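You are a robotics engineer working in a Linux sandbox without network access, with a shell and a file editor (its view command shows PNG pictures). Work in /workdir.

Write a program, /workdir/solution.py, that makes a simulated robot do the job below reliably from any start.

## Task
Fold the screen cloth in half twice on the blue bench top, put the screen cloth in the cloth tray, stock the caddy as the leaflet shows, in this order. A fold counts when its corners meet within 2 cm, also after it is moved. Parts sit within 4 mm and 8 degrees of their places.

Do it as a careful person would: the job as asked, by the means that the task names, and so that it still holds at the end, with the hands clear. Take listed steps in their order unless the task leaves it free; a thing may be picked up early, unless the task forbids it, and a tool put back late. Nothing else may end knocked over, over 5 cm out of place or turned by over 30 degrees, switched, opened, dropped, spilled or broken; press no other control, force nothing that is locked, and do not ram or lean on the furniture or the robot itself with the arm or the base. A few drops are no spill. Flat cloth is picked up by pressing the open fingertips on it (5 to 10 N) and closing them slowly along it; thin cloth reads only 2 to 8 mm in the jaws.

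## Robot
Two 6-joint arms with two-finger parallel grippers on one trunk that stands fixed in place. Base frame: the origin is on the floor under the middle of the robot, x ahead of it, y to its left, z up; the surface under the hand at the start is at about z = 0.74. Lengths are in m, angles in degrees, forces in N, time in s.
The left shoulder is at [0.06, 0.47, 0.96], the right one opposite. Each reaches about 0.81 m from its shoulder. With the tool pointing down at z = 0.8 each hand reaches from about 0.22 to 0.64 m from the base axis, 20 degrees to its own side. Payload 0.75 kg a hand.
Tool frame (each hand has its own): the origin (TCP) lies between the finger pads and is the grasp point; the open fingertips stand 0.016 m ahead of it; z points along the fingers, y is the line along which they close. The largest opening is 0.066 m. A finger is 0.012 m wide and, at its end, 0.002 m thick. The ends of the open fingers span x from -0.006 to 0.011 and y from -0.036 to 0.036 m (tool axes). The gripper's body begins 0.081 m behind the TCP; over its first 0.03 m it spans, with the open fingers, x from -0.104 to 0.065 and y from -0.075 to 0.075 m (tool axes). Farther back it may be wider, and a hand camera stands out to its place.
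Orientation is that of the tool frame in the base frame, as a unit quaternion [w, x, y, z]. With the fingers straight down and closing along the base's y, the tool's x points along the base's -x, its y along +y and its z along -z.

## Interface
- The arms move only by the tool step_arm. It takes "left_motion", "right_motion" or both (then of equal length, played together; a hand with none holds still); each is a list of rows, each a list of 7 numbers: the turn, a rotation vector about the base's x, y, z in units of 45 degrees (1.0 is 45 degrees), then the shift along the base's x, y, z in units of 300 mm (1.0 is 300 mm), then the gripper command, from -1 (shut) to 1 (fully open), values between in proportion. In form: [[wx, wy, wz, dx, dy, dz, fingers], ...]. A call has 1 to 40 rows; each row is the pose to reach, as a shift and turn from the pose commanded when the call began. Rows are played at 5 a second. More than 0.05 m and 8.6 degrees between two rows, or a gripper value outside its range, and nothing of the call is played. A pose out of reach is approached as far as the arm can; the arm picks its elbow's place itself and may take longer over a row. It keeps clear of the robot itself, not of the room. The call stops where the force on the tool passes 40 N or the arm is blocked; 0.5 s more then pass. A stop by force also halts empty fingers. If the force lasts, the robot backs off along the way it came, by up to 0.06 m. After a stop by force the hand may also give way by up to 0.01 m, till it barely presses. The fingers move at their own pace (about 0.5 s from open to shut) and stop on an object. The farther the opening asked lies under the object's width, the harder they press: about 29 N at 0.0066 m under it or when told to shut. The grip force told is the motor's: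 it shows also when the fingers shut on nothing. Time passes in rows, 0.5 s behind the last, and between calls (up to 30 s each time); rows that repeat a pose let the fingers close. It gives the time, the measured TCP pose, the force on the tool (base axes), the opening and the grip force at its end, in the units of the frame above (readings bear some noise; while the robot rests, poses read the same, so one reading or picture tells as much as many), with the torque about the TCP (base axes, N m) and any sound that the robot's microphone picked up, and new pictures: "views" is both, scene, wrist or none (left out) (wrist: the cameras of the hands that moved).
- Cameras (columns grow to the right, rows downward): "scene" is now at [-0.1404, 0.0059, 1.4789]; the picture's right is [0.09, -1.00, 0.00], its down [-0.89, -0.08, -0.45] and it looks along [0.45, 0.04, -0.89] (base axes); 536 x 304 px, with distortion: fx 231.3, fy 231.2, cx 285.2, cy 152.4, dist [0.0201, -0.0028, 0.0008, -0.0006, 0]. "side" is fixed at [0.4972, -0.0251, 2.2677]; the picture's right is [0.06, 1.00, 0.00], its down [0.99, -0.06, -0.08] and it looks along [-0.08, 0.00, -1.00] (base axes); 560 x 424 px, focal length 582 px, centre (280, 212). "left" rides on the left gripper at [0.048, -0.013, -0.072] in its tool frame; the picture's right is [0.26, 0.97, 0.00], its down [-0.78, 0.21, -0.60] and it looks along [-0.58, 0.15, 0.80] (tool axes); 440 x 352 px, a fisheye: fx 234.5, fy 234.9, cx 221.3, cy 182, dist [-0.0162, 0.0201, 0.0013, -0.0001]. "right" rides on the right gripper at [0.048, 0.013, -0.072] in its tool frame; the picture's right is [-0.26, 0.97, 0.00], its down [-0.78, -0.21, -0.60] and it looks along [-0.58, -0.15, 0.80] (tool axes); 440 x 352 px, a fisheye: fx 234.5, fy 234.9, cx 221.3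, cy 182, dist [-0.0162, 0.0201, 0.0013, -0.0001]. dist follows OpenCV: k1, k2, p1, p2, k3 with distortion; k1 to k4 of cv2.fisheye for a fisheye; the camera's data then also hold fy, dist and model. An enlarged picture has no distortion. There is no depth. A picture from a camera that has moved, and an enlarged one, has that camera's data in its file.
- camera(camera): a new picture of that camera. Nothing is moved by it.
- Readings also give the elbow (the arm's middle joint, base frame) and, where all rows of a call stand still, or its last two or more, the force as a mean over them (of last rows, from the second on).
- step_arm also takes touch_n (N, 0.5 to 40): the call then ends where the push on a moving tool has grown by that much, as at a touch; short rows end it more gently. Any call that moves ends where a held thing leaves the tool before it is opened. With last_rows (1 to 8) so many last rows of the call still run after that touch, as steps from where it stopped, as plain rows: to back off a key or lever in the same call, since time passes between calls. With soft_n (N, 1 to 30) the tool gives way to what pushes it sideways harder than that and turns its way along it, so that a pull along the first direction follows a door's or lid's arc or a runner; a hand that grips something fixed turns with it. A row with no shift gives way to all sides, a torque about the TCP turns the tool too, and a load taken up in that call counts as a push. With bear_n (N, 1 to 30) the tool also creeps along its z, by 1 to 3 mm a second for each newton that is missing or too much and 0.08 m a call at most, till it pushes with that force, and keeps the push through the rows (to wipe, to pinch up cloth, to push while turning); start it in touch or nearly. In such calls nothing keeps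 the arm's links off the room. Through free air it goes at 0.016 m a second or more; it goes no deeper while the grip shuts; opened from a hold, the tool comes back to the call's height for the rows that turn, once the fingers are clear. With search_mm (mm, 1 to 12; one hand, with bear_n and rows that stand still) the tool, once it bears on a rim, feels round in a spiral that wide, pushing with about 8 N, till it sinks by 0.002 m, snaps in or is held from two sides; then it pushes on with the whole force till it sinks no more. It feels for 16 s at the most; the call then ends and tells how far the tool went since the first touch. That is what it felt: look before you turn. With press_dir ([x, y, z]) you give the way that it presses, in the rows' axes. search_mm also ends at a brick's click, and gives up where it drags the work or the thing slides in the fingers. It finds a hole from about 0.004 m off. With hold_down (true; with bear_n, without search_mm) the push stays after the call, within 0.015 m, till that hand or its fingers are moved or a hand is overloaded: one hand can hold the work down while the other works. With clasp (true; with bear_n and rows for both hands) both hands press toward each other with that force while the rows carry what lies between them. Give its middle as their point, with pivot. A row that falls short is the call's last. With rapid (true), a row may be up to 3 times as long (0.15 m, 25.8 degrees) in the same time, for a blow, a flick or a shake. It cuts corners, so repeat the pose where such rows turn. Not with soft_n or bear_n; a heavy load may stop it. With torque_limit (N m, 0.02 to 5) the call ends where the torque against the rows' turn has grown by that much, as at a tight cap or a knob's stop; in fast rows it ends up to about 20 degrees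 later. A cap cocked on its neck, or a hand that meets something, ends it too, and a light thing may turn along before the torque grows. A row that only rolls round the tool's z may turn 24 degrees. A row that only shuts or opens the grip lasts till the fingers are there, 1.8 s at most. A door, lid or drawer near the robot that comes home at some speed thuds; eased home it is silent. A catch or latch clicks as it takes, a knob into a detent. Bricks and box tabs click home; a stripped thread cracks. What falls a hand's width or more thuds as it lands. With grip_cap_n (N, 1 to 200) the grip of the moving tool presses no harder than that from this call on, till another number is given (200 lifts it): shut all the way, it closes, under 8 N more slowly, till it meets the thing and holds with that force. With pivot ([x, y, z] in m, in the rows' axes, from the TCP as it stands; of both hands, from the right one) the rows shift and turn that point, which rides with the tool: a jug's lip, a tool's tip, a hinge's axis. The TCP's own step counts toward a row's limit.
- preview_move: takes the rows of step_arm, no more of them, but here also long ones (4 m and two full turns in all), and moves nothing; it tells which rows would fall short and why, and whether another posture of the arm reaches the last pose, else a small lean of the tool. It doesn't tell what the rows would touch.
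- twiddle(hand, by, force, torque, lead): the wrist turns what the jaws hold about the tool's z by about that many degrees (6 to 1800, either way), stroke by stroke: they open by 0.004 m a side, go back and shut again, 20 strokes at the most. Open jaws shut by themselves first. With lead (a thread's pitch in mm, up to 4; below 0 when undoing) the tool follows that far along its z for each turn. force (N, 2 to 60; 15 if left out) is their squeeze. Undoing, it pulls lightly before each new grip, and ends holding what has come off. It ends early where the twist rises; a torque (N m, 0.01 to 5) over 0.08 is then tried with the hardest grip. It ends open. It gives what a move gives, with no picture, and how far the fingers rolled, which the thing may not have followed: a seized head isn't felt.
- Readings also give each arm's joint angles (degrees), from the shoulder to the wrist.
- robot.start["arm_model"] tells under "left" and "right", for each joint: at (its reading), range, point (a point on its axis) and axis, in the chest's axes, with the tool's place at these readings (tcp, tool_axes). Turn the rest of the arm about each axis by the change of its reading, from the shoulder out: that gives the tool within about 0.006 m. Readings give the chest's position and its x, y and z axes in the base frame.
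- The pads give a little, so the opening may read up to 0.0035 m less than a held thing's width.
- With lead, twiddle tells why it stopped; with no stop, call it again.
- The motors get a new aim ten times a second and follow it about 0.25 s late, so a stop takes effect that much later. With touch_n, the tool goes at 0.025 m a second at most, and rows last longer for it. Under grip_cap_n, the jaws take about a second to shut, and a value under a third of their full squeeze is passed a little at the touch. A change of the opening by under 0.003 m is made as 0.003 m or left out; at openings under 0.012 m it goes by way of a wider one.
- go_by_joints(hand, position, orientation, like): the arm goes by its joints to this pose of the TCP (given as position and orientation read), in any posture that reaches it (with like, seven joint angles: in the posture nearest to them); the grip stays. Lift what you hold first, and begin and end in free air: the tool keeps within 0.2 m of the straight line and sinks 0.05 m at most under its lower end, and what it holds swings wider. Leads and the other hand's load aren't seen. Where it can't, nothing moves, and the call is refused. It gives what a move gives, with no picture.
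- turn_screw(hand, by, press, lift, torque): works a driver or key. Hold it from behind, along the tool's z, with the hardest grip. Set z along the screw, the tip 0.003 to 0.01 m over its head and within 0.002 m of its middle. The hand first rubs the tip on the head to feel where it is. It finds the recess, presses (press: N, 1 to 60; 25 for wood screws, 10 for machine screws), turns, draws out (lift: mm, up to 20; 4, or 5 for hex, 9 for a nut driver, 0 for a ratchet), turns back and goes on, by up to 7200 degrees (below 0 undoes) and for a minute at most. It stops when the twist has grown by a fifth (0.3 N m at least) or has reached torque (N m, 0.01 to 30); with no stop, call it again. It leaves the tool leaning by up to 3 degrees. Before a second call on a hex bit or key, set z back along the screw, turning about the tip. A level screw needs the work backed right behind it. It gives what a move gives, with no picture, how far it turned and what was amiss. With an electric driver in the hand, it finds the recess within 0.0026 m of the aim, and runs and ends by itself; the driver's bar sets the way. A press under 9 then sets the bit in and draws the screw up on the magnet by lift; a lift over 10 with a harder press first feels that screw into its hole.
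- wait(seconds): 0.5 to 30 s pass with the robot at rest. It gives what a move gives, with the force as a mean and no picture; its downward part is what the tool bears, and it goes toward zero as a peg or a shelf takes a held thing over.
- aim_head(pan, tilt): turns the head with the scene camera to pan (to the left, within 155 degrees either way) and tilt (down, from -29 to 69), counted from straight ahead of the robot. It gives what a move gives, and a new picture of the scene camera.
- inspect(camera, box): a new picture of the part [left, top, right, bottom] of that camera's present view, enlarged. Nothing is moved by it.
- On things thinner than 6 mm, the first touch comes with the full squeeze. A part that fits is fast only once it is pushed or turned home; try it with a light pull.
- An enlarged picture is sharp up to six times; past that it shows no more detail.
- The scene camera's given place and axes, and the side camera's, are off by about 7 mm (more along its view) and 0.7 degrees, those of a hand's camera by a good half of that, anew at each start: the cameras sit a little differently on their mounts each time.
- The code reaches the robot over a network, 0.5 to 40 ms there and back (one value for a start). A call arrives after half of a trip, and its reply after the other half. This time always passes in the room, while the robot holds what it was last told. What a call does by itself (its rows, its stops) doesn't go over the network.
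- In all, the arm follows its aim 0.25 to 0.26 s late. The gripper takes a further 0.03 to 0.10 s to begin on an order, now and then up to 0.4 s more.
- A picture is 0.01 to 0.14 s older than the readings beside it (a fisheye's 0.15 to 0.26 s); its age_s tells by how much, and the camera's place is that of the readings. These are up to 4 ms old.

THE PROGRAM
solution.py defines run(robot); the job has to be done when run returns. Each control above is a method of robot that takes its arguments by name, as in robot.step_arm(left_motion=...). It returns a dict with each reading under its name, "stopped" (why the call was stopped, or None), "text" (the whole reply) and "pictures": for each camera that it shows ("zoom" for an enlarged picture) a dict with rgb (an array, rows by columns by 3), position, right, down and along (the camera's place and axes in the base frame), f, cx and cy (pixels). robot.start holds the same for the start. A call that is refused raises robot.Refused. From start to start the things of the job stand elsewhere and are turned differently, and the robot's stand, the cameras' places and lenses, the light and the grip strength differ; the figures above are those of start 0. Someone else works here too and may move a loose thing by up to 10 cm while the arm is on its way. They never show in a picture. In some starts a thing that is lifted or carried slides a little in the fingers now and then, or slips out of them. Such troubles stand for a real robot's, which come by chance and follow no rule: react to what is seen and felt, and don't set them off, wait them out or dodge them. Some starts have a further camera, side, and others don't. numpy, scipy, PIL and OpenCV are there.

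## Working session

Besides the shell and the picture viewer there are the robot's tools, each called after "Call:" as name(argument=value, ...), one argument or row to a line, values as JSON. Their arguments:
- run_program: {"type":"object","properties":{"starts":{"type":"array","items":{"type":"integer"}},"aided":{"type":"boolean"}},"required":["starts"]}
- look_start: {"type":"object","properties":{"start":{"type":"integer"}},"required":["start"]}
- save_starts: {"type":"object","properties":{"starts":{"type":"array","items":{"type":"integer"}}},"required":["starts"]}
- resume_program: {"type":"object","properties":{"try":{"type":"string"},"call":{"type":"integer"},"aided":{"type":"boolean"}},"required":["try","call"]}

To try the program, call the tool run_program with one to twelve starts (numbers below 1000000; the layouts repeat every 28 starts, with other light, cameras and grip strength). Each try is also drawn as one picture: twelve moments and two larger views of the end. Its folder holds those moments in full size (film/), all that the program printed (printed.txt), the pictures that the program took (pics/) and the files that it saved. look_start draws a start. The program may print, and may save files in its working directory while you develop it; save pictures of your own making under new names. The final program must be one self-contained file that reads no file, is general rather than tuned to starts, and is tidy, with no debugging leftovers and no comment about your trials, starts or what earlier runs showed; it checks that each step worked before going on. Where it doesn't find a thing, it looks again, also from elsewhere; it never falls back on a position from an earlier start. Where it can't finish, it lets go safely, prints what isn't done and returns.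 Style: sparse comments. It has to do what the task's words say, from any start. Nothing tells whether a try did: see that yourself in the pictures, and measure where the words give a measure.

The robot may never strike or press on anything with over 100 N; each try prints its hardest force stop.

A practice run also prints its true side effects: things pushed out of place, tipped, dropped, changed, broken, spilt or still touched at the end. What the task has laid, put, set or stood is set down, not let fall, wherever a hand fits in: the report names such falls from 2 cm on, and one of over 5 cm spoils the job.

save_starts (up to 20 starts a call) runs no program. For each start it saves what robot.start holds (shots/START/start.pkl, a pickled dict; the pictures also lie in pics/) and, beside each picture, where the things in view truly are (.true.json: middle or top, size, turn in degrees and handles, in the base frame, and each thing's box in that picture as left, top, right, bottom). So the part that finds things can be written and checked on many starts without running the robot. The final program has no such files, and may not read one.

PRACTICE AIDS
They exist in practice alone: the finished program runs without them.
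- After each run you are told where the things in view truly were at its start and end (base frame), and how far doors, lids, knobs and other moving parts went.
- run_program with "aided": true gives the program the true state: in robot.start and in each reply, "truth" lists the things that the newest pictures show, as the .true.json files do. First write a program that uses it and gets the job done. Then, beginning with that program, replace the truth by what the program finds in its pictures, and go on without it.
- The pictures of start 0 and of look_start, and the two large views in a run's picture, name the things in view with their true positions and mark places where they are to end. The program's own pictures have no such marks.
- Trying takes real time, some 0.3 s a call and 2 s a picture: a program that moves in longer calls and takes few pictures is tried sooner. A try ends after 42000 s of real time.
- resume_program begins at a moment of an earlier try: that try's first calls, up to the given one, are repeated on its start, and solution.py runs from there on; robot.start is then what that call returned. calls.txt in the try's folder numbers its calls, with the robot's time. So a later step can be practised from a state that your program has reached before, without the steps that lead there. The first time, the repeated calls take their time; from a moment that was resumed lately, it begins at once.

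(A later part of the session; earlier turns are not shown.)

```bash
cd /workdir && wc -l src/*.py && cat src/f_cloth.py
```

```text
  170 src/a_base.py
  284 src/b_rig.py
   53 src/c_room.py
  119 src/c_see.py
  250 src/c_things.py
  186 src/d_bench.py
  221 src/e_parts.py
  549 src/f_cloth.py
   51 src/g_run.py
 1883 total


HALF = CLOTH_SIDE / 2
EASY_REACH = 0.582
SPAN = CLOTH_SIDE - 0.036
LAYING = np.array([[0.112, 0.175], [0.106, 0.150], [0.08, 0.125], [-0.005, 0.068], [-0.045, 0.036], [-0.06, 0.03]])
CREEP = 0.00013  # A pressed hand slides outward, by this much for each degree of incline.
TRAY_FLOOR = 0.004
U, V = np.eye(2)


def tip_of(pose):
    return pose[:3] + axes(pose) @ [PAD_X, 0, TIP]


def incline(pose):
    return np.degrees(np.arccos(-axes(pose)[2, 2]))


def fingers_at(arm, xy, z, heading, tilt=0.0, lean=0.0, level=0.0):
    """The pose with the fingertips at a point, z over the bench; lean tips the wrist leftward.

    For more reach it is tilted by up to level degrees more, then inclined toward the shoulder.
    """
    inward = -toward(arm.outward(xy))
    way = -np.sign(inward @ toward(heading))
    for more in np.arange(0, 60, 1.5):
        R = axes([0, 0, 0, heading, tilt + way * min(more, level), 0])
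        R = turn(at(left_of(inward) * np.radians(max(0, more - level)), 0)) @ turn(at(toward(heading) * -np.radians(lean), 0)) @ R
        tcp = at(xy, BENCH + z + 0.005 * abs(R[2, 0])) - R @ [PAD_X, 0, TIP]
        if norm(tcp - R[:, 2] * arm.hand_length - arm.shoulder) < EASY_REACH:
            break
    return pose_of(tcp, R)


def hanging(rig, frame, t, z, span=SPAN):
    """Both hands at the ends of the cloth's middle line, which runs along u."""
    return {hand: fingers_at(rig.arms[hand], frame.xy(side * span / 2, t), z, frame.angle + 90 + 90 * side,
                             level=45 if z < 0.04 and frame.angle > 45 else 18 * (side > 0)) for hand, side in zip(HANDS, (1, -1))}


def closed_corner(rig, frame, s, t, z):
    return fingers_at(rig.arms["right"], frame.xy(s, t), z, frame.angle, lean=-26)


def open_corner(rig, frame, s, t, z, lean=0.0):
    return fingers_at(rig.arms["left"], frame.xy(s, t), z, frame.angle - 90, 22, lean, 18)


def across(rig, frame, s, t, z, lean=0.0):
    return fingers_at(rig.arms["left"], frame.xy(s, t), z, frame.angle + 90, 0, -lean, 35)


def overhead(rig, frame, s, t, z):
    """The left hand over a point, with its camera on one of the packet's open sides."""
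    arm, xy = rig.arms["left"], frame.xy(s, t)
    return fingers_at(arm, xy, z, min(frame.angle - np.array([90, 180]), key=lambda heading: abs(wrap(heading - arm.outward(xy)))))


def together(rig, stations, gaps=None, **options):
    return rig.move({hand: [station[hand] for station in stations] for hand in stations[0]}, gaps, **options)


def strip_work(rig, frame):
    """The hands' poses in making a strip and folding it: hand, opening, the incline that does no harm, poses."""
    lays = [hanging(rig, frame, t, z) for t, z in LAYING[[1, -1]]]
    return (("left", 0.04, 30, [lay["left"] for lay in lays]), ("right", 0.01, 36, [lay["right"] for lay in lays]),
            ("right", 0.02, 36, [closed_corner(rig, frame, s, -0.06, z) for s, z in ((-0.132, 0.014), (-0.08, 0.06), (0.05, 0.06))]),
            ("right", 0.05, 36, [closed_corner(rig, frame, 0.102, -0.074, 0.037)]),
            ("left", 0.04, 26, [open_corner(rig, frame, s, 0.056, z) for s, z in ((-0.133, 0), (-0.08, 0.06), (0.13, 0))]),
            ("left", 0.04, 10, [across(rig, frame, s, t, 0) for s, t in ((0.15, 0.06), (0.02, 0.01))]))


def strip_points(frame, open_edge=0.075):
    return at(frame.xy(*block([-HALF, -0.08, 0], [HALF, open_edge, 0], 0.02)[:, :2].T), CLOTH_Z)


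def strip_merit(rig, frame, solids, edge):
    """The least clearance of cloth and hands, less a toll for long reaches."""
    outline = strip_points(frame)
    room = [clearance(outline, solids) + 0.012, outline[:, 0].min() - edge + 0.015]
    if min(room) < 0.005:
        return min(room) - 1
    toll, work = 0.3 * max(0, -clearance(strip_points(frame, LAYING[0, 0] + 0.02), solids)), strip_work(rig, frame)
    for hand, gap, harmless, poses in work:
        points = swept(hand, poses, gap)
        room += [clearance(points, solids), 5 * (clearance(points, [TRUNK]) - 0.01)]
        toll += max(0, max(map(incline, poses)) - harmless) ** 2 * 3e-5 + max(0, max(map(rig.arms[hand].stretch, poses)) - EASY_REACH)
    return min(*room, 0.02) - toll - 4e-5 * work[0][3][-1][5] ** 2


def plan_strip(rig, near, solids, edge):
    def merit(place):
        return strip_merit(rig, Frame(place[:2], place[2]), solids, edge)
    places = block([0.4, near[1] - 0.06, 0], [0.49, near[1] + 0.09, 0], 0.03)
    found = [max((place + [0, 0, angle] for place in places), key=merit) for angle in (0, 15)]
    for step in (0.015, 0.008, 0.004):
        changes = block([-1] * 3, [1] * 3, 1) * [step, step, 400 * step]
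        found = [max(place + changes, key=merit) for place in found]
    best = max(found, key=merit)
    return Frame(best[:2], best[2]), merit(best)


def middle_line(corners):
    """The line to fold along, u pointing to the left, and its length."""
    left, right = corners[:2].mean(0), corners[2:].mean(0)
    return Frame((left + right) / 2 - 0.001 * left_of(unit(left - right)), bearing(left - right)), norm(left - right)


def slide_caddy(rig, bench, needed, pin):
    """Takes the caddy by the web between two holes and draws it off the needed points, while the left hand pins the cloth."""
    def room(shift):
        caddy = caddy_at(bench.caddy + [*shift, 0])
        return min([clearance(needed, [caddy])] + [caddy.distance(foot) - part.radius + 0.01 for part, foot in bench.parts.items()])
    if bench.caddy_drawn:
        raise Failed("the cloth is caught under the caddy")
    arm, shift = rig.arms["right"], max(0.025 * toward(np.arange(0, 360, 15)), key=room)
    web = min(bench.caddy[:2] + spun([[-0.088, -0.002], [0.087, -0.002]], bench.caddy[2]), key=lambda xy: norm(needed[:, :2] - xy).min())
    heading = min(bench.caddy[2] + np.array([0, 180]), key=lambda heading: abs(wrap(heading - arm.outward(web))))
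    start, end = (fingers_at(arm, xy, CADDY_TOP - BENCH - 0.011, heading) for xy in (web, web + shift))
    go(rig, {"left": raised(pin, 0.12)}, {"left": 0.04})
    touch_down(rig, {"left": pin}, 0.04, 14)
    travel(rig, start, TRAVEL, {"right": 0.06})
    if rig.move({"right": [raised(start, 0.025), start]}, pace=0.01):
        rig.grip({"right": 0.0}, rows=3, rest=2, grip_cap_n=GRIP)
        note("web", rig.gap("right") * 1000, shift * 1000)
        rig.move({"right": [raised(start, 0.012), raised(end, 0.012)]}, pace=0.004)
        note("slid", (rig.pose("right") - end)[:3] * 1000, rig.reading["right_force"], rig.reading["left_force"])
        note("look", "right")
        rig.move({"right": raised(end, -0.001)}, pace=0.004)
    bench.caddy_drawn = True
    release(rig, 0.055)
    park(rig, "left")
    bench.survey()


def make_room(rig, bench, corners):
    """Plans where the strip will lie; None if things stood in the way and had to be set aside."""
    line, length = middle_line(corners)
    pinch = swept("right", [hanging(rig, line, 0, z, length - 0.036)["right"] for z in (0, 0.03, 0.06)], 0.04)
    spread = at(line.xy(*block([-HALF, -HALF, 0], [HALF, HALF, 0], 0.005)[:, :2].T), CLOTH_Z)
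    if clearance(np.vstack([pinch, spread]), [caddy_at(bench.caddy)]) < 0.003:
        return slide_caddy(rig, bench, np.vstack([pinch, spread]), hanging(rig, line, 0, 0.001, length - 0.08)["left"])
    blocking = [part for part, foot in bench.parts.items() if clearance(pinch, part.solids(foot)) < 0.009]
    backdrop = [Backdrop(rig.whole)]
    frame, merit = plan_strip(rig, line.origin, bench.solids(blocking) + backdrop, bench.edge)
    if merit < 0.0065:
        frame, merit = plan_strip(rig, line.origin, bench.solids(PARTS) + backdrop, bench.edge)
    needed = np.vstack([pinch, strip_points(frame)] + [swept(hand, poses, gap) for hand, gap, _, poses in strip_work(rig, frame)])
    blocking = [part for part, foot in bench.parts.items() if clearance(needed, part.solids(foot)) < 0.004 or part in blocking]
    note("plan", frame.origin * 1000, frame.angle, merit * 1000, [part.name for part in blocking])
    for part in blocking:
        Errand(bench, part).persist(Errand.set_aside, np.vstack([needed, spread]))
    return None if blocking else frame


def rim_in(view, frame, ground=blue, height=0.0):
    points, normals = rim_on_bench(view, *cloth_rim(view, ground), CLOTH_Z + height)
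    return frame.local(points), spun(normals, -frame.angle)


def edge_near(rim, place, out, width=0.025):
    """How far the rim that faces the way out lies beyond a place; None if it is not seen."""
    points, normals = rim
    beyond, aside = (points - place) @ out, cross2(points - place, np.array(out))
    good = (normals @ out > 0.75) & (np.abs(aside) < width) & (np.abs(beyond) < 0.05)
    return np.median(beyond[good]) if good.sum() > 5 else None


def corner_near(rim, place, along):
    """The open corner near a place, at the end of the cloth that faces the way along; None if it is not seen."""
    corner = np.array(place, float)
    for _ in range(2):
        end, side = edge_near(rim, corner - 0.022 * V, along, 0.018), edge_near(rim, corner - 0.025 * along, V, 0.02)
        corner += (end or 0) * along + (side or 0) * V
    return None if end is None or side is None else corner


def touch_down(rig, poses, gap, force):
    go(rig, {hand: [raised(pose, 0.028), raised(pose, 0.008)] for hand, pose in poses.items()}, dict.fromkeys(poses, gap), pace=0.008)
    return rig.press(poses, force)


def pinch_line(rig, line, length, gap=0.04, force=8, slack=0.01):
    """Pinches the cloth near both ends of a line and lifts it a little; gives the span to carry it by."""
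    poses, empty = hanging(rig, line, 0, 0.001, length - 0.036), HANDS
    for hand, pose in poses.items():
        pose[:2] -= CREEP * incline(pose) * toward(rig.arms[hand].outward(pose))
    for _ in range(4):
        touch_down(rig, {hand: poses[hand] for hand in empty}, gap, force)
        note("down", *[line.local(tip_of(rig.pose(hand))) * 1000 - [side * (length - 0.036) * 500, 0] for hand, side in zip(HANDS, (1, -1))])
        for hand in empty:
            for rows in (6, 2, 1):
                if rig.gap(hand) > gap / 2:
                    rig.press({hand: poses[hand]}, force - 1)
                if rig.grip({hand: 0.0}, rows=rows, rest=2, grip_cap_n=20):
                    break
        note("pinch", [rig.gap(hand) for hand in HANDS], *[line.local(tip_of(rig.pose(hand))) * 1000 - [side * (length - 0.036) * 500, 0] for hand, side in zip(HANDS, (1, -1))], poses["right"][4], (tip_of(rig.pose("right"))[2] - BENCH) * 1000)
        if min(map(rig.gap, HANDS)) > 0.001:
            span = norm(tip_of(rig.pose("left")) - tip_of(rig.pose("right"))) - slack
            together(rig, [hanging(rig, line, 0, z, span + less) for z, less in ((0.005, 0.4 * slack), (0.012, 0), (0.025, 0))], pace=0.008)
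            if min(map(rig.gap, HANDS)) > 0.001:
                return span
            together(rig, [hanging(rig, line, 0, 0.005, span + slack)], pace=0.008)
        empty = [hand for hand in HANDS if rig.gap(hand) <= 0.001]
        go(rig, {hand: raised(poses[hand], 0.02) for hand in empty}, dict.fromkeys(empty, gap), pace=0.008, grip_cap_n=200)
    raise Failed("the cloth could not be pinched")


def take_cloth(rig, bench):
    """Gets hold of the spread cloth by its middle line; gives that line, the span and the place for the strip."""
    for _ in range(5):
        scene = see_cloth(rig)
        frame = make_room(rig, bench, corners_in(rig, scene))
        if frame is None:
            park(rig, "right")
            continue
        line, length = middle_line(corners_in(rig, scene))
        together(rig, [hanging(rig, line, 0, 0.16, CLOTH_SIDE)], dict.fromkeys(HANDS, 0.04), rest=2)
        if not has_moved(rig, scene, rig.zoom(around(line.origin, 0.25))):
            for hand in HANDS:
                match_rim(rig, rig.wrist(hand), scene)
            line, length = middle_line(corners_in(rig, scene))
            together(rig, [hanging(rig, line, 0, z, length - 0.036) for z in (0.12, 0.035)], pace=0.02)
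            if not has_moved(rig, scene, rig.zoom(around(line.origin, 0.25))):
                return line, pinch_line(rig, line, length), frame
        park(rig, *HANDS)
        bench.see_tray()
        bench.survey()
        park(rig, "right")
    raise Failed("the cloth does not stay in its place")


def lay_strip(rig, line, span, frame):
    """Lets the cloth hang in half, turns it and lays it down; the right hand keeps its hold."""
    top, over = LAYING[0, 1], Frame(frame.xy(0, LAYING[0, 0]), frame.angle)
    together(rig, [hanging(rig, line, 0, z, span) for z in (0.045, 0.1, top)], pace=0.015)
    together(rig, [hanging(rig, between(line, over, k), 0, top, span) for k in np.linspace(0.125, 1, 8)], pace=0.02, rest=6)
    note("hang", over)
    stations = [hanging(rig, frame, t, z, span) for t, z in LAYING[1:]]
    t, z = LAYING[-1]
    stations[-1]["right"] = closed_corner(rig, frame, -span / 2, t, z)
    together(rig, stations, pace=0.012)
    note("laid", [rig.gap(hand) for hand in HANDS])
    rig.grip({"left": 0.03}, rows=2, rest=1, grip_cap_n=200)
    rig.move({"left": raised(rig.pose("left"), 0.04), "right": closed_corner(rig, frame, -span / 2, t, 0.013)}, pace=0.008)
    go(rig, {"left": [hanging(rig, frame, 0.12, 0.15, 0.2)["left"], open_corner(rig, frame, -0.07, 0.17, 0.16)]})


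def close_by(rig, way, gap, shift, roll=0.0, lead=0.0, force=20, till=0.0, head_start=0.0):
    """Closes the left hand while it moves along way, so that its rear finger pushes the cloth's edge."""
    steps = [[0, 0, 0, *at(way * head_start * part, 0), gap] for part in (0.5, 1, 1) if head_start]
    for part in np.r_[np.linspace(0.1, 1, 10), 1, 1]:
        tip, ahead = at(-left_of(way), 0) * roll * part, head_start + shift * part + lead * min(1, 3 * part)
        steps.append([*tip, *(at(way * ahead, 0) + np.cross(np.radians(tip), TIP * UP)), gap + (till - gap) * part])
    if not rig.push({"left": steps}, grip_cap_n=force):
        rig.grip({"left": till}, rest=2)


def straddle(rig, frame, posture, edge, t, out, gap, lean, force, outside=0.005):
    """Sets the left hand down with one finger on the cloth and the other just beyond its end, which faces out along u."""
    s = edge + out * (outside - gap / 2)
    for _ in range(3):
        touch_down(rig, {"left": posture(rig, frame, s, t, 0.002, out * lean)}, gap, force)
        rig.grip({"left": gap}, rest=1)
        pose = rig.pose("left")
        finger = max((frame.local(pose[:3] + axes(pose) @ [0.008, side * rig.gap("left") / 2, TIP]) for side in (-1, 1)), key=lambda at_: out * at_[0])
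        beyond = edge_near(rim_in(rig.wrist("left"), frame), finger, out * U, 0.02)
        note("land", (finger - [edge, t]) * 1000, beyond and beyond * 1000, (tip_of(pose)[2] - BENCH) * 1000, pose[5])
        if beyond is None or abs(beyond + outside) < 0.0055:
< truncated lines 281-292 >
....016] - corner, key=lambda point: point @ [-1, 0.22], default=-0.007 * V)
    note("near", corner * 1000, float(lower[1] * 1000))
    return corner, np.clip(0.0097 - lower[1], 0.0135, 0.02)


def pinch_open_corner(rig, frame, end, t, gap, loose=0.013, light=0.005):
    """Pinches both layers at the strip's near end with the left hand, and lifts them; gives the place of the hold.

    The grip is light at first, since a firm one on the bench draws the top layer askew.
    """
    slant = Frame(frame.xy(end, t), frame.angle + 5)
    straddle(rig, slant, open_corner, 0.0, 0.0, -1, gap, 2.7, 8)
    close_by(rig, slant.u, gap, (gap - loose) / 2 - 0.002, till=loose, head_start=0.006)
    note("cloth", frame, "f1", rig.gap("left") * 1000)
    pose = raised(rig.pose("left"), 0.003)
    rig.move({"left": pose}, pace=0.002)
    rig.move({"left": pose + [*0.004 * frame.u, 0, 0, 0, 0]}, {"left": light}, pace=0.002, rest=5, grip_cap_n=4)
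    note("closed", rig.gap("left") * 1000)
    if rig.gap("left") > 0.0083:
        rig.grip({"left": light}, rest=3, grip_cap_n=20)
        note("firm", rig.gap("left") * 1000)
    if rig.gap("left") > 0.0083:
        rig.grip({"left": rig.gap("left") + 0.006}, rest=1)
        rig.grip({"left": 0.0}, rest=2, grip_cap_n=200)
        note("again", rig.gap("left") * 1000)
    s = frame.local(tip_of(rig.pose("left")))[0] - 0.005
    for _ in range(3):
        if rig.move({"left": open_corner(rig, frame, s + 0.014, t, 0.028)}, pace=0.01):
            break
    rig.grip({"left": 0.0}, rest=4, grip_cap_n=20)
    note("lifted", rig.gap("left") * 1000)
    return np.array([s, t])


def at_corners(rig, frame, holds, z):
    return {"left": open_corner(rig, frame, *holds[0], z), "right": closed_corner(rig, frame, *holds[1], z)}


def raise_end(rig, frame, corner):
    """Raises the strip's near end by both corners; gives the open corner and the places of the two holds as they lay."""
    held = np.array([frame.local(tip_of(rig.pose("right")))[0], LAYING[-1, 0]])
    corner, inset = see_near_corner(rig, frame, corner)
    for gap in (0.04, 0.04, 0.042, 0.04, 0.038, 0.042):
        hold = pinch_open_corner(rig, frame, *corner - inset * V, gap)
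        holds = np.array([hold, held + 0.003 * V])
        if 0.0015 < rig.gap("left") < 0.009:
            low, high = (at_corners(rig, frame, holds + s * U, z) for s, z in ((0.014, 0.03), (0.05, 0.06)))
            together(rig, [low, high], pace=0.01, rest=2)
            view, bared = rig.wrist("left"), corner + block([0.04, -0.05, 0], [0.06, -0.025, 0], 0.003)[:, :2]
            left_lying = sample(yellow(view.rgb).astype(np.float32), view.pixel(at(frame.xy(*bared.T), CLOTH_Z))).mean()
            note("cloth", frame, "take", rig.gap("left") * 1000, float(left_lying))
            if left_lying < 0.4:
                return corner, holds
            together(rig, [low], pace=0.01)
        rig.move({"left": open_corner(rig, frame, *hold + 0.003 * U, 0.008), "right": closed_corner(rig, frame, *held, 0.013)}, pace=0.008)
        rig.move({"left": open_corner(rig, frame, *hold - 0.012 * U, 0.008)}, {"left": gap}, pace=0.004, grip_cap_n=200)
        note("cloth", frame, "f1", 0.0)
        corner, _ = see_near_corner(rig, frame, corner)
    raise Failed("the strip's end could not be pinched")


def clings(view):
    """Whether a hand camera shows cloth right beside one of the open pads."""
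    (p, R), cloth = view.tool, yellow(view.rgb).astype(np.float32)
    beside = block([PAD_X, view.gap / 2 - 0.005, 0.002], [PAD_X, view.gap / 2 - 0.002, 0.01], 0.001)
    note("cling", *[float(sample(cloth, view.pixel(p + beside * [1, side, 1] @ R.T)).mean()) for side in (-1, 1)])
    return any(sample(cloth, view.pixel(p + beside * [1, side, 1] @ R.T)).mean() > 0.5 for side in (-1, 1))


def free_right_hand(rig, frame):
    """Opens it and draws it off the cloth. Cloth that clings to a pad lets go after a light squeeze while it is slack."""
    s, t = frame.local(tip_of(rig.pose("right")))
    rig.move({"right": closed_corner(rig, frame, s, t, 0.028)}, {"right": 0.01}, pace=0.006, grip_cap_n=200)
    for force in (3, 3, 10, 3, 200, 3):
        go(rig, {"right": closed_corner(rig, frame, s, t - 0.012, 0.038)}, {"right": 0.05}, pace=0.006)
        go(rig, {"right": closed_corner(rig, frame, s + 0.012, t - 0.012, 0.065)}, pace=0.012, rest=2)
        if not clings(rig.wrist("right")):
            return
        go(rig, {"right": closed_corner(rig, frame, s + 0.008, t - 0.004, 0.048)}, {"right": 0.024}, pace=0.006)
        for squeeze in (200, force):
            rig.grip({"right": 0.004 * (squeeze != force)}, rest=2, grip_cap_n=squeeze)
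            rig.grip({"right": 0.03}, rest=2, grip_cap_n=200)
            note("look", "right")
    raise Failed("the cloth clings to the right hand")


def let_flap_go(rig, frame):
    """The right hand lets go while the left still holds; then the left unrolls the hem."""
    free_right_hand(rig, frame)
    s, t = frame.local(tip_of(rig.pose("left")))
    for ahead, z, pace in ((0.015, 0.012, 0.004), (0.035, 0.012, 0.006), (0.039, 0.055, 0.015)):
        rig.move({"left": open_corner(rig, frame, s + ahead, t, z)}, {"left": 0.03}, pace=pace, grip_cap_n=200)
    go(rig, {"right": [rig.pose("right") + [*-0.02 * frame.v, 0.07, 0, 0, 0], PARK["right"]]})


def fold_strip(rig, frame):
    """Takes the strip's near end by both corners and lays it on the far end; gives the packet's open corner."""
    rim = rim_in(rig.zoom(around(frame.origin, 0.2)), frame)
    near, far = (corner_near(rim, [way * HALF, 0.07], way * U) for way in (-1, 1))
    note("cloth", frame, "f1", near, far, [edge_near(rim, [s, -0.075], -V, 0.03) for s in (-0.05, 0.11)])
    if near is None or far is None:
        raise Failed("the folded strip is not to be seen")
    note("save", "strip", None, frame, near)
    near, holds = raise_end(rig, frame, near)
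    length, aside = far[0] - holds[1, 0], far[1] - near[1]
    together(rig, [at_corners(rig, frame, holds + [length - s, aside * share], z)
                   for s, z, share in ((0.19, 0.078, 0.3), (0.153, 0.088, 0.6), (0.115, 0.072, 0.9))], pace=0.012, rest=2)
    seen = corner_near(rim_in(rig.wrist("left"), frame), far, U)
    note("cloth", frame, "far", far, seen)
    if seen is not None:
        far = seen - [0, max(0, seen[1] - far[1] - 0.003) / 2]
    hem = 0.0315 if rig.gap("left") > 0.0035 else 0.036
    ends = np.c_[far[0] - hem + np.array([0.012, 0]), holds[:, 1] + far[1] - near[1] - 0.002]
    together(rig, [at_corners(rig, frame, ends - s * U, z) for s, z in ((0.06, 0.062), (0.03, 0.034), (0.015, 0.015))], pace=0.012)
    rig.move({"left": open_corner(rig, frame, far[0] - hem, ends[0, 1], 0.012)}, pace=0.004)
    note("cloth", frame, "held", frame.local(tip_of(rig.pose("left"))) - far)
    let_flap_go(rig, frame)
    return far


def flatten(rig, frame, floor, corner, sweep=0.0):
    """Presses down a corner that curls up, after a low sweep toward it."""
    def finger(back, height):
        return overhead(rig, frame, *(corner - 0.004 - back * np.array([1, 0.4])), floor + height)
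    go(rig, {"left": finger(sweep, 0.05)}, {"left": 0.0})
    go(rig, {"left": [finger(sweep, 0.028), finger(0.9 * sweep, 0.014), finger(0, 0.011)]}, pace=0.006)
    rig.press({"left": finger(0, 0.005)}, 4)
    go(rig, {"left": raised(rig.pose("left"), 0.04)}, pace=0.012)
    note("cloth", frame, "tap")


def trailing(packet, goal, share):
    """The packet's frame on its way to the goal, drawn crease first, so that its open end follows without skidding."""
    ahead, aside = goal.local(packet.xy(0.074)) - [0.074, 0]
    points = np.array([packet.xy(0.074), packet.xy(0.074 - max(0.06, 0.85 * aside)), goal.xy(0.074 + min(ahead, 0.18)), goal.xy(0.074)])
    while len(points) > 2:
        points = points[:-1] + share * np.diff(points, axis=0)
    way = points[0] - points[1]
    return Frame(points[0] - share * way - 0.074 * unit(way), bearing(way))


def take_packet(rig, packet, gap=0.04, t=0.009):
    """Grips the packet by its last crease; False if it is not there."""
    go(rig, {"left": across(rig, packet, -0.064, t, 0.06)}, {"left": gap}, rest=2)
    rim = rim_in(rig.wrist("left"), packet)
    beyond = edge_near(rim, [-0.072, t], -U, 0.02)
    note("crease", beyond and beyond * 1000)
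    if beyond is None or abs(beyond) > 0.025:
        return False
    straddle(rig, packet, across, -0.072 - beyond, t, -1, gap, 5, 5, 0.009)
    note("cloth", packet, "land")
    close_by(rig, packet.u, gap, 0.02, 1, 0.006, 10)
    return rig.gap("left") > 0.002


def draw_packet(rig, packet, goal):
    """Draws the held packet to the goal and lets it go; gives its frame as far as it got."""
    hold = packet.local(tip_of(rig.pose("left")))
    note("cloth", packet, "hold", hold, rig.gap("left") * 1000)
    frames = [trailing(packet, goal, share) for share in np.linspace(0, 1, 21)]
    gone = np.cumsum(norm(np.diff([f.xy(*hold) for f in frames], axis=0)))
    heights = np.minimum(np.interp(gone, [0, 0.015, 0.04, 0.1, 0.2], [0.008, 0.025, 0.037, 0.046, 0.052]),
                         np.interp(gone[-1] - gone, [0, 0.04, 0.08], [0.021, 0.043, 0.052]))
    poses = [across(rig, f, hold[0] + 0.4 * max(0, z - 0.02), hold[1], z, min(38, 12 + 1200 * way)) for f, way, z in zip(frames[1:], gone, heights)]
    for stretch in (poses[:9], poses[9:]):
        rig.move({"left": stretch}, pace=0.012)
        if rig.gap("left") < 0.001:
            return min(frames, key=lambda frame: norm(frame.xy(*hold) - tip_of(rig.pose("left"))[:2]))
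    note("cloth", goal, "down", rig.gap("left") * 1000)
    rig.grip({"left": 0.02}, rows=2, rest=1, grip_cap_n=200)
    go(rig, {"left": [across(rig, goal, hold[0] - s, hold[1], z, 38) for s, z in ((0.022, 0.028), (0.035, 0.07))]}, {"left": 0.036}, pace=0.008)
    return goal


def put_in_tray(rig, bench, packet):
    """Gives the packet's frame once it is seen to lie in the tray."""
    for _ in range(5):
        park(rig, "left")
        bench.see_tray()
        packet = see_packet(rig, packet)
        if np.abs(bench.tray.local(packet.origin)).max() < 0.04:
            return packet
        go(rig, {"left": across(rig, packet, -0.064, 0.02, 0.15)}, {"left": 0.04}, grip_cap_n=200)
        if take_packet(rig, packet):
            packet = draw_packet(rig, packet, Frame(bench.tray.xy(0, 0.014), bench.tray.angle - 90))
        else:
            rig.grip({"left": 0.04}, rest=1, grip_cap_n=200)
    raise Failed("the folded cloth could not be brought into the tray")


def layer_corners(view, frame, z, corner, depth, step=0.00025):
    """How far the whole cloth reaches near a corner, and its top layer, which ends at the first sharp line.

    A line that lies deeper than depth inside the cloth's end is taken for a ridge.
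    """
    places = corner + np.stack(np.meshgrid(*[np.arange(-0.05, 0.03, step)] * 2), -1)
    rgb = sample(view.rgb, view.pixel(at(frame.xy(places[..., 0], places[..., 1]), BENCH + z)))
    light, cloth, sharp = np.log(rgb[..., :2].sum(-1) + 20), grown(grown(yellow(blur(rgb, 2)), -2), 2), 0
    for angle in range(0, 180, 12):
        a, b = np.moveaxis(spun(np.stack(np.meshgrid(*[np.arange(-14, 15)] * 2), -1), angle), -1, 0)
        kernel = a * np.exp(-a * a / 3.5 - b * b / 72)
        sharp = np.maximum(sharp, np.abs(cv2.filter2D(light - blur(light, 5), -1, 2 * kernel / np.abs(kernel).sum())))
    if cloth.mean() < 0.03:
        return None
    reach = places.sum(-1)
    rim = places[cloth & (reach > reach[cloth].max() - 0.014)].max(0) - 0.001
    plain = (sharp < max(0.025, 3 * np.median(sharp[cloth]))) | (places < rim - [depth, 0.028]).all(-1)
    top = places[grown(largest(grown(cloth & plain, -5)), 5)]
    return rim, top[top.sum(1).argmax()] + 0.0025


def see_corners(rig, frame, floor, corner, depth):
    """The packet's open corner and that of its top layer, seen from outside."""
    for _ in range(3):
        s, t = frame.local(frame.xy(*corner + 0.028) + 0.048 * toward(overhead(rig, frame, *corner, 0)[3]))
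        go(rig, {"left": overhead(rig, frame, s, t, floor + 0.062)}, {"left": FULL_GAP}, rest=2)
        view = rig.wrist("left")
        pixels = view.pixel(at(frame.xy(*around(corner - 0.01, 0.04)[:, :2].T), BENCH + floor + 0.014)).clip(0, view.size - 1)
        found = layer_corners(rig.wrist("left", np.r_[pixels.min(0), pixels.max(0)]), frame, floor + 0.014, corner, depth)
        if found is not None and np.abs(found[0] - corner).max() < 0.022:
            return found
        corner = corner - 0.03 if found is None else found[0]
    raise Failed("the folded cloth's corner is not to be seen")


def draw_top(rig, frame, floor, corner, top):
    """Pinches the top layer alone at its corner and lays that on the others, following them as they slide."""
    def fingers(s, t, z):
        return {"left": across(rig, frame, s, t - 0.022, floor + z, 2)}
    gap = 0.038
    s, t = top[0] + 0.004 - gap / 2, top[1]
    go(rig, fingers(s, t, 0.05), {"left": gap})
    touch_down(rig, fingers(s, t, 0.004), gap, 3)
    close_by(rig, -frame.u, gap, 0.018)
    rig.move(fingers(frame.local(tip_of(rig.pose("left")))[0], t, 0.022), pace=0.005)
    note("cloth", frame, "pinched", rig.gap("left") * 1000)
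    for z in (0.02, 0.018, 0.011):
        slid = edge_near(rim_in(rig.wrist("left"), frame, pale if floor else blue, floor + 0.004), corner - 0.036 * V, U, 0.014)
        s, t = corner[0] - 0.031 + (slid or 0), corner[1] - 0.002
        note("cloth", frame, "slid", [-0.003, slid])
        rig.move(fingers(s, t, z), pace=0.005)
    rig.move(fingers(s + 0.012, t, 0.012), {"left": 0.024}, pace=0.003, grip_cap_n=200)
    together(rig, [fingers(s + 0.022, t, 0.013), fingers(s + 0.022, t, 0.05)], pace=0.006)


def even_up(rig, frame, floor, corner, overhang=None):
    """Lays the top layer's corner flat on the others; gives the open corner and its overhang.

    The third layer may overhang the lower two and hide them; where that is not given, corner tells where they end.
    """
    depth = HALF
    rim, top = see_corners(rig, frame, floor, corner, depth)
    note("cloth", frame, "first", rim, top - rim)
    for sweep, limit, last in ((0, 0.0135 if floor else 0.016, False), (0.03, 0.018, False), (0.03, 0.024, True)):
        flatten(rig, frame, floor, top, sweep)
        rim, top = see_corners(rig, frame, floor, rim, depth)
        if overhang is None:
            overhang = np.clip(rim[0] - corner[0], 0, 0.014)
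        goal = rim - [0.7 * overhang, 0.005]
        note("cloth", frame, "seen", rim, top - rim, overhang * 1000, norm(top - goal) * 1000)
        if norm(top - goal) < limit:
            return rim, overhang
        if last:
            raise Failed("the folded cloth's corners do not meet")
        draw_top(rig, frame, floor, goal, top)
        depth = max(rim[0] - top[0], 0.016) + 0.004
        rim, top = see_corners(rig, frame, floor, rim, depth)
        note("cloth", frame, "drawn", rim, top - rim)
```

```bash
cd /workdir; sed -n 275,296p src/f_cloth.py; cat src/g_run.py; python3 tools/pat.py 301; cat tools/pat.py tools/zm.py tools/cm.py
```

```text
def see_near_corner(rig, frame, corner):
    """The strip's near open corner from close by, and how far inside it to pinch, going by the lower layer's corner that juts out."""
    go(rig, {"left": open_corner(rig, frame, corner[0] + 0.015, corner[1] - 0.005, 0.05)}, {"left": 0.04}, rest=2, grip_cap_n=200)
    rim = rim_in(rig.wrist("left"), frame)
    seen = corner_near(rim, corner, -U)
    corner = corner if seen is None else np.array([min(seen[0], corner[0] + 0.001), max(seen[1], corner[1] - 0.0015)])
    lower = max(rim[0][norm(rim[0] - corner) < 0.016] - corner, key=lambda point: point @ [-1, 0.22], default=-0.007 * V)
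    note("near", corner * 1000, float(lower[1] * 1000))
    return corner, np.clip(0.0097 - lower[1], 0.0135, 0.02)


def pinch_open_corner(rig, frame, end, t, gap, loose=0.013, light=0.005):
    """Pinches both layers at the strip's near end with the left hand, and lifts them; gives the place of the hold.

    The grip is light at first, since a firm one on the bench draws the top layer askew.
    """
    slant = Frame(frame.xy(end, t), frame.angle + 5)
    straddle(rig, slant, open_corner, 0.0, 0.0, -1, gap, 2.7, 8)
    close_by(rig, slant.u, gap, (gap - loose) / 2 - 0.002, till=loose, head_start=0.006)
    note("cloth", frame, "f1", rig.gap("left") * 1000)
    pose = raised(rig.pose("left"), 0.003)


def let_go(rig):
    """Lowers what the hands still hold till it rests, opens them and takes them away."""
    for hand in HANDS:
        if rig.arms[hand].order < 0.005 < 5 * rig.gap(hand):
            pose = rig.pose(hand)
            rig.move({hand: raised(pose, min(0, BENCH + 0.03 - pose[2]))}, pace=0.005, touch_n=8)
    rig.grip({hand: max(0.03, min(FULL_GAP, rig.gap(hand) + 0.01)) for hand in HANDS}, rows=3, rest=1, grip_cap_n=200)
    for hand in HANDS:
        pose = rig.pose(hand)
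        rig.move({hand: [raised(pose, max(0, BENCH + 0.21 - pose[2])), PARK[hand]]})


def do_cloth(rig, bench, undone):
    line, span, frame = take_cloth(rig, bench)
    lay_strip(rig, line, span, frame)
    corner = fold_strip(rig, frame)
    note("cloth", frame, "f2")
    flatten(rig, frame, 0.0, corner - [0.007, 0.004], 0.018)
    corner, overhang = even_up(rig, frame, 0.0, corner)
    note("save", "packet", bench, frame, corner, overhang)
    undone.pop(0)
    frame = put_in_tray(rig, bench, Frame(frame.xy(*corner - 0.074), frame.angle))
    note("save", "tray", bench, frame)
    even_up(rig, frame, TRAY_FLOOR, np.array([0.074, 0.068]), 0.6 * overhang)
    park(rig, "left")
    undone.pop(0)


def run(robot):
    rig = Rig(robot)
    bench = Bench(rig)
    undone = ["folding the cloth", "putting it in the tray"] + ["stocking the " + part.name for part in PARTS]
    try:
        park(rig, *HANDS)
        for hand, side in (("right", -1), ("left", 1)):
            calibrate(rig, hand, side)
        bench.see_tray()
        bench.survey()
        park(rig, "right")
        do_cloth(rig, bench, undone)
        bench.survey()
        for part in PARTS:
            Errand(bench, part).persist(Errand.insert)
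            undone.pop(0)
        park(rig, "right")
    except (Failed, robot.Refused) as trouble:
        note("FAILED", trouble)
        print(f"Stopped: {trouble}. Not done: {', '.join(undone)}.")
        let_go(rig)
589 L97 L106 T110 T127 L130 L138
590 L95 L104 T108 T125 L128 L136
591 L90 L99 T103 T120 L123 L131
592 L62 L122 L130 T134 T152 L155 L163
593 L64 L128 L136 T140 T163 L166 L175
594 L126 L134 T138 T155 L158 L166
595 L95 L104 T108 T126 L129 L137
596 L105 L113 T117 T134 L137 L145 D156 L162 L169
597 L89 L98 T102 T119 L122 L131
598 L96 L105 T109 T126 L129 L138
599 L94 L102 T106 T123 L126 L134 D144 L150 L158
600 L91 L99 D110 L116 L125 T129 T146 L149 L159 D170 L176 L187
"""from clean runs: looks (L=see_corners), corrections (D), transfer (T)"""
import sys,glob,re
for r in sys.argv[1:]:
  for d in sorted(glob.glob(f'/workdir/runs/{r}_*')):
    s=''.join(l.split()[3][0] for l in open(d+'/calls.txt'))
    out=[]
    for m in re.finditer(r'(?<=s)ci(?=s)|(?<=sss)cscsc(?=ssssci)|(?<=s)ici(?=s)',s):
        if m.start()<60: continue
        out.append({'ci':'L','cscsc':'D','ici':'T'}[m[0]]+str(m.end()))
    print(d[-3:],' '.join(out))
import sys,cv2,glob,numpy as np
sys.path.insert(0,'/workdir/tools'); from mont import mont
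ims=[];lab=[]
for spec in sys.argv[3:]:
    d,ns=spec.split(':')
    for n in ns.split(','):
        i=cv2.imread(glob.glob(f'/workdir/runs/{d}/pics/{n}_*.png')[0]); s=400/max(i.shape[:2])
        i=cv2.resize(i,None,fx=s,fy=s,interpolation=cv2.INTER_AREA).astype(np.float32); i=np.clip(i*230/np.percentile(i[...,2],98),0,255).astype(np.uint8)
        ims.append(i); lab.append(d[-3:]+':'+n)
cv2.imwrite(sys.argv[1],mont(ims,int(sys.argv[2]),1.0,lab))
"""corner distances: lines 'start [[..]]' on stdin"""
import sys,numpy as np
for l in sys.stdin:
    k,c=l.split(' ',1); c=np.array(eval(c))*1000; D=c[:,None]-c
    L=(c[:3]-c[3])@np.array([[0,1,0],[-1,0,0],[0,0,1]])
    print(k,'3D %.1f 2D %.1f'%(np.linalg.norm(D,axis=2).max(),np.linalg.norm(D[...,:2],axis=2).max()),' '.join('(%d %d %d)'%tuple(np.round(r)) for r in L))
```

```bash
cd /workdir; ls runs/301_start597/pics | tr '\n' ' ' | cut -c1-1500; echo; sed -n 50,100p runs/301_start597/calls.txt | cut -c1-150
```

```text
000_left.json 000_left.png 000_right.json 000_right.png 000_scene.json 000_scene.png 000_side.json 000_side.png 002_scene.json 002_scene.png 003_scene.json 003_scene.png 004_zoom.json 004_zoom.png 006_right.json 006_right.png 009_right.json 009_right.png 011_right.json 011_right.png 014_right.json 014_right.png 016_zoom.json 016_zoom.png 017_scene.json 017_scene.png 018_zoom.json 018_zoom.png 020_left.json 020_left.png 023_left.json 023_left.png 025_left.json 025_left.png 028_left.json 028_left.png 030_zoom.json 030_zoom.png 031_zoom.json 031_zoom.png 034_zoom.json 034_zoom.png 036_right.json 036_right.png 039_scene.json 039_scene.png 040_zoom.json 040_zoom.png 043_zoom.json 043_zoom.png 044_left.json 044_left.png 045_right.json 045_right.png 047_zoom.json 047_zoom.png 068_zoom.json 068_zoom.png 070_left.json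 070_left.png 076_left.json 076_left.png 084_left.json 084_left.png 087_left.json 087_left.png 094_right.json 094_right.png 107_left.json 107_left.png 108_zoom.json 108_zoom.png 117_left.json 117_left.png 118_zoom.json 118_zoom.png 120_zoom.json 120_zoom.png 121_scene.json 121_scene.png 122_zoom.json 122_zoom.png 125_left.json 125_left.png 131_left.json 131_left.png 140_zoom.json 140_zoom.png 141_scene.json 141_scene.png 142_zoom.json 142_zoom.png 144_left.json 144_left.png 145_zoom.json 145_zoom.png 154_left.json 154_left.png 155_zoom.json 155_zoom.png 158_zoom.json 158_zoom.png 160_right.json 160_right.png 163_right.json 163_right.png 167_zoom.json 167_zoom.png 169_righ

50 87.1 s step_arm
51 93.5 s step_arm
52 96.2 s step_arm
53 98.1 s step_arm
54 104.0 s step_arm
55 104.0 s inspect
56 106.6 s step_arm
57 106.6 s camera
58 108.5 s step_arm
59 109.2 s step_arm
60 109.9 s step_arm
61 110.8 s step_arm
62 110.8 s camera
63 114.4 s step_arm
64 115.5 s step_arm
65 117.6 s step_arm
66 118.9 s step_arm
67 120.6 s step_arm
68 123.6 s step_arm
69 123.6 s camera
70 127.3 s step_arm
71 127.3 s camera
72 130.1 s step_arm
73 131.2 s step_arm
74 132.3 s step_arm
75 133.7 s step_arm
76 135.6 s step_arm
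77 135.7 s camera
78 137.2 s step_arm
79 138.7 s step_arm
80 140.4 s step_arm
81 146.5 s step_arm
82 148.5 s step_arm
83 151.2 s step_arm
84 151.9 s step_arm
85 152.6 s step_arm
86 154.6 s step_arm
87 156.5 s step_arm
88 156.5 s camera
89 156.5 s inspect
90 158.1 s step_arm
91 160.4 s step_arm
92 161.2 s step_arm
93 161.9 s step_arm
94 162.6 s step_arm
95 164.5 s step_arm
96 166.4 s step_arm
97 166.4 s camera
98 166.5 s inspect
99 172.1 s step_arm
100 172.1 s inspect
```

```bash
cd /workdir && python3 tools/zm.py /tmp/z.png 4 301_start597:070,076,084,087,107,108,117,118,120,145,155,158
```

```text
(no output)
```

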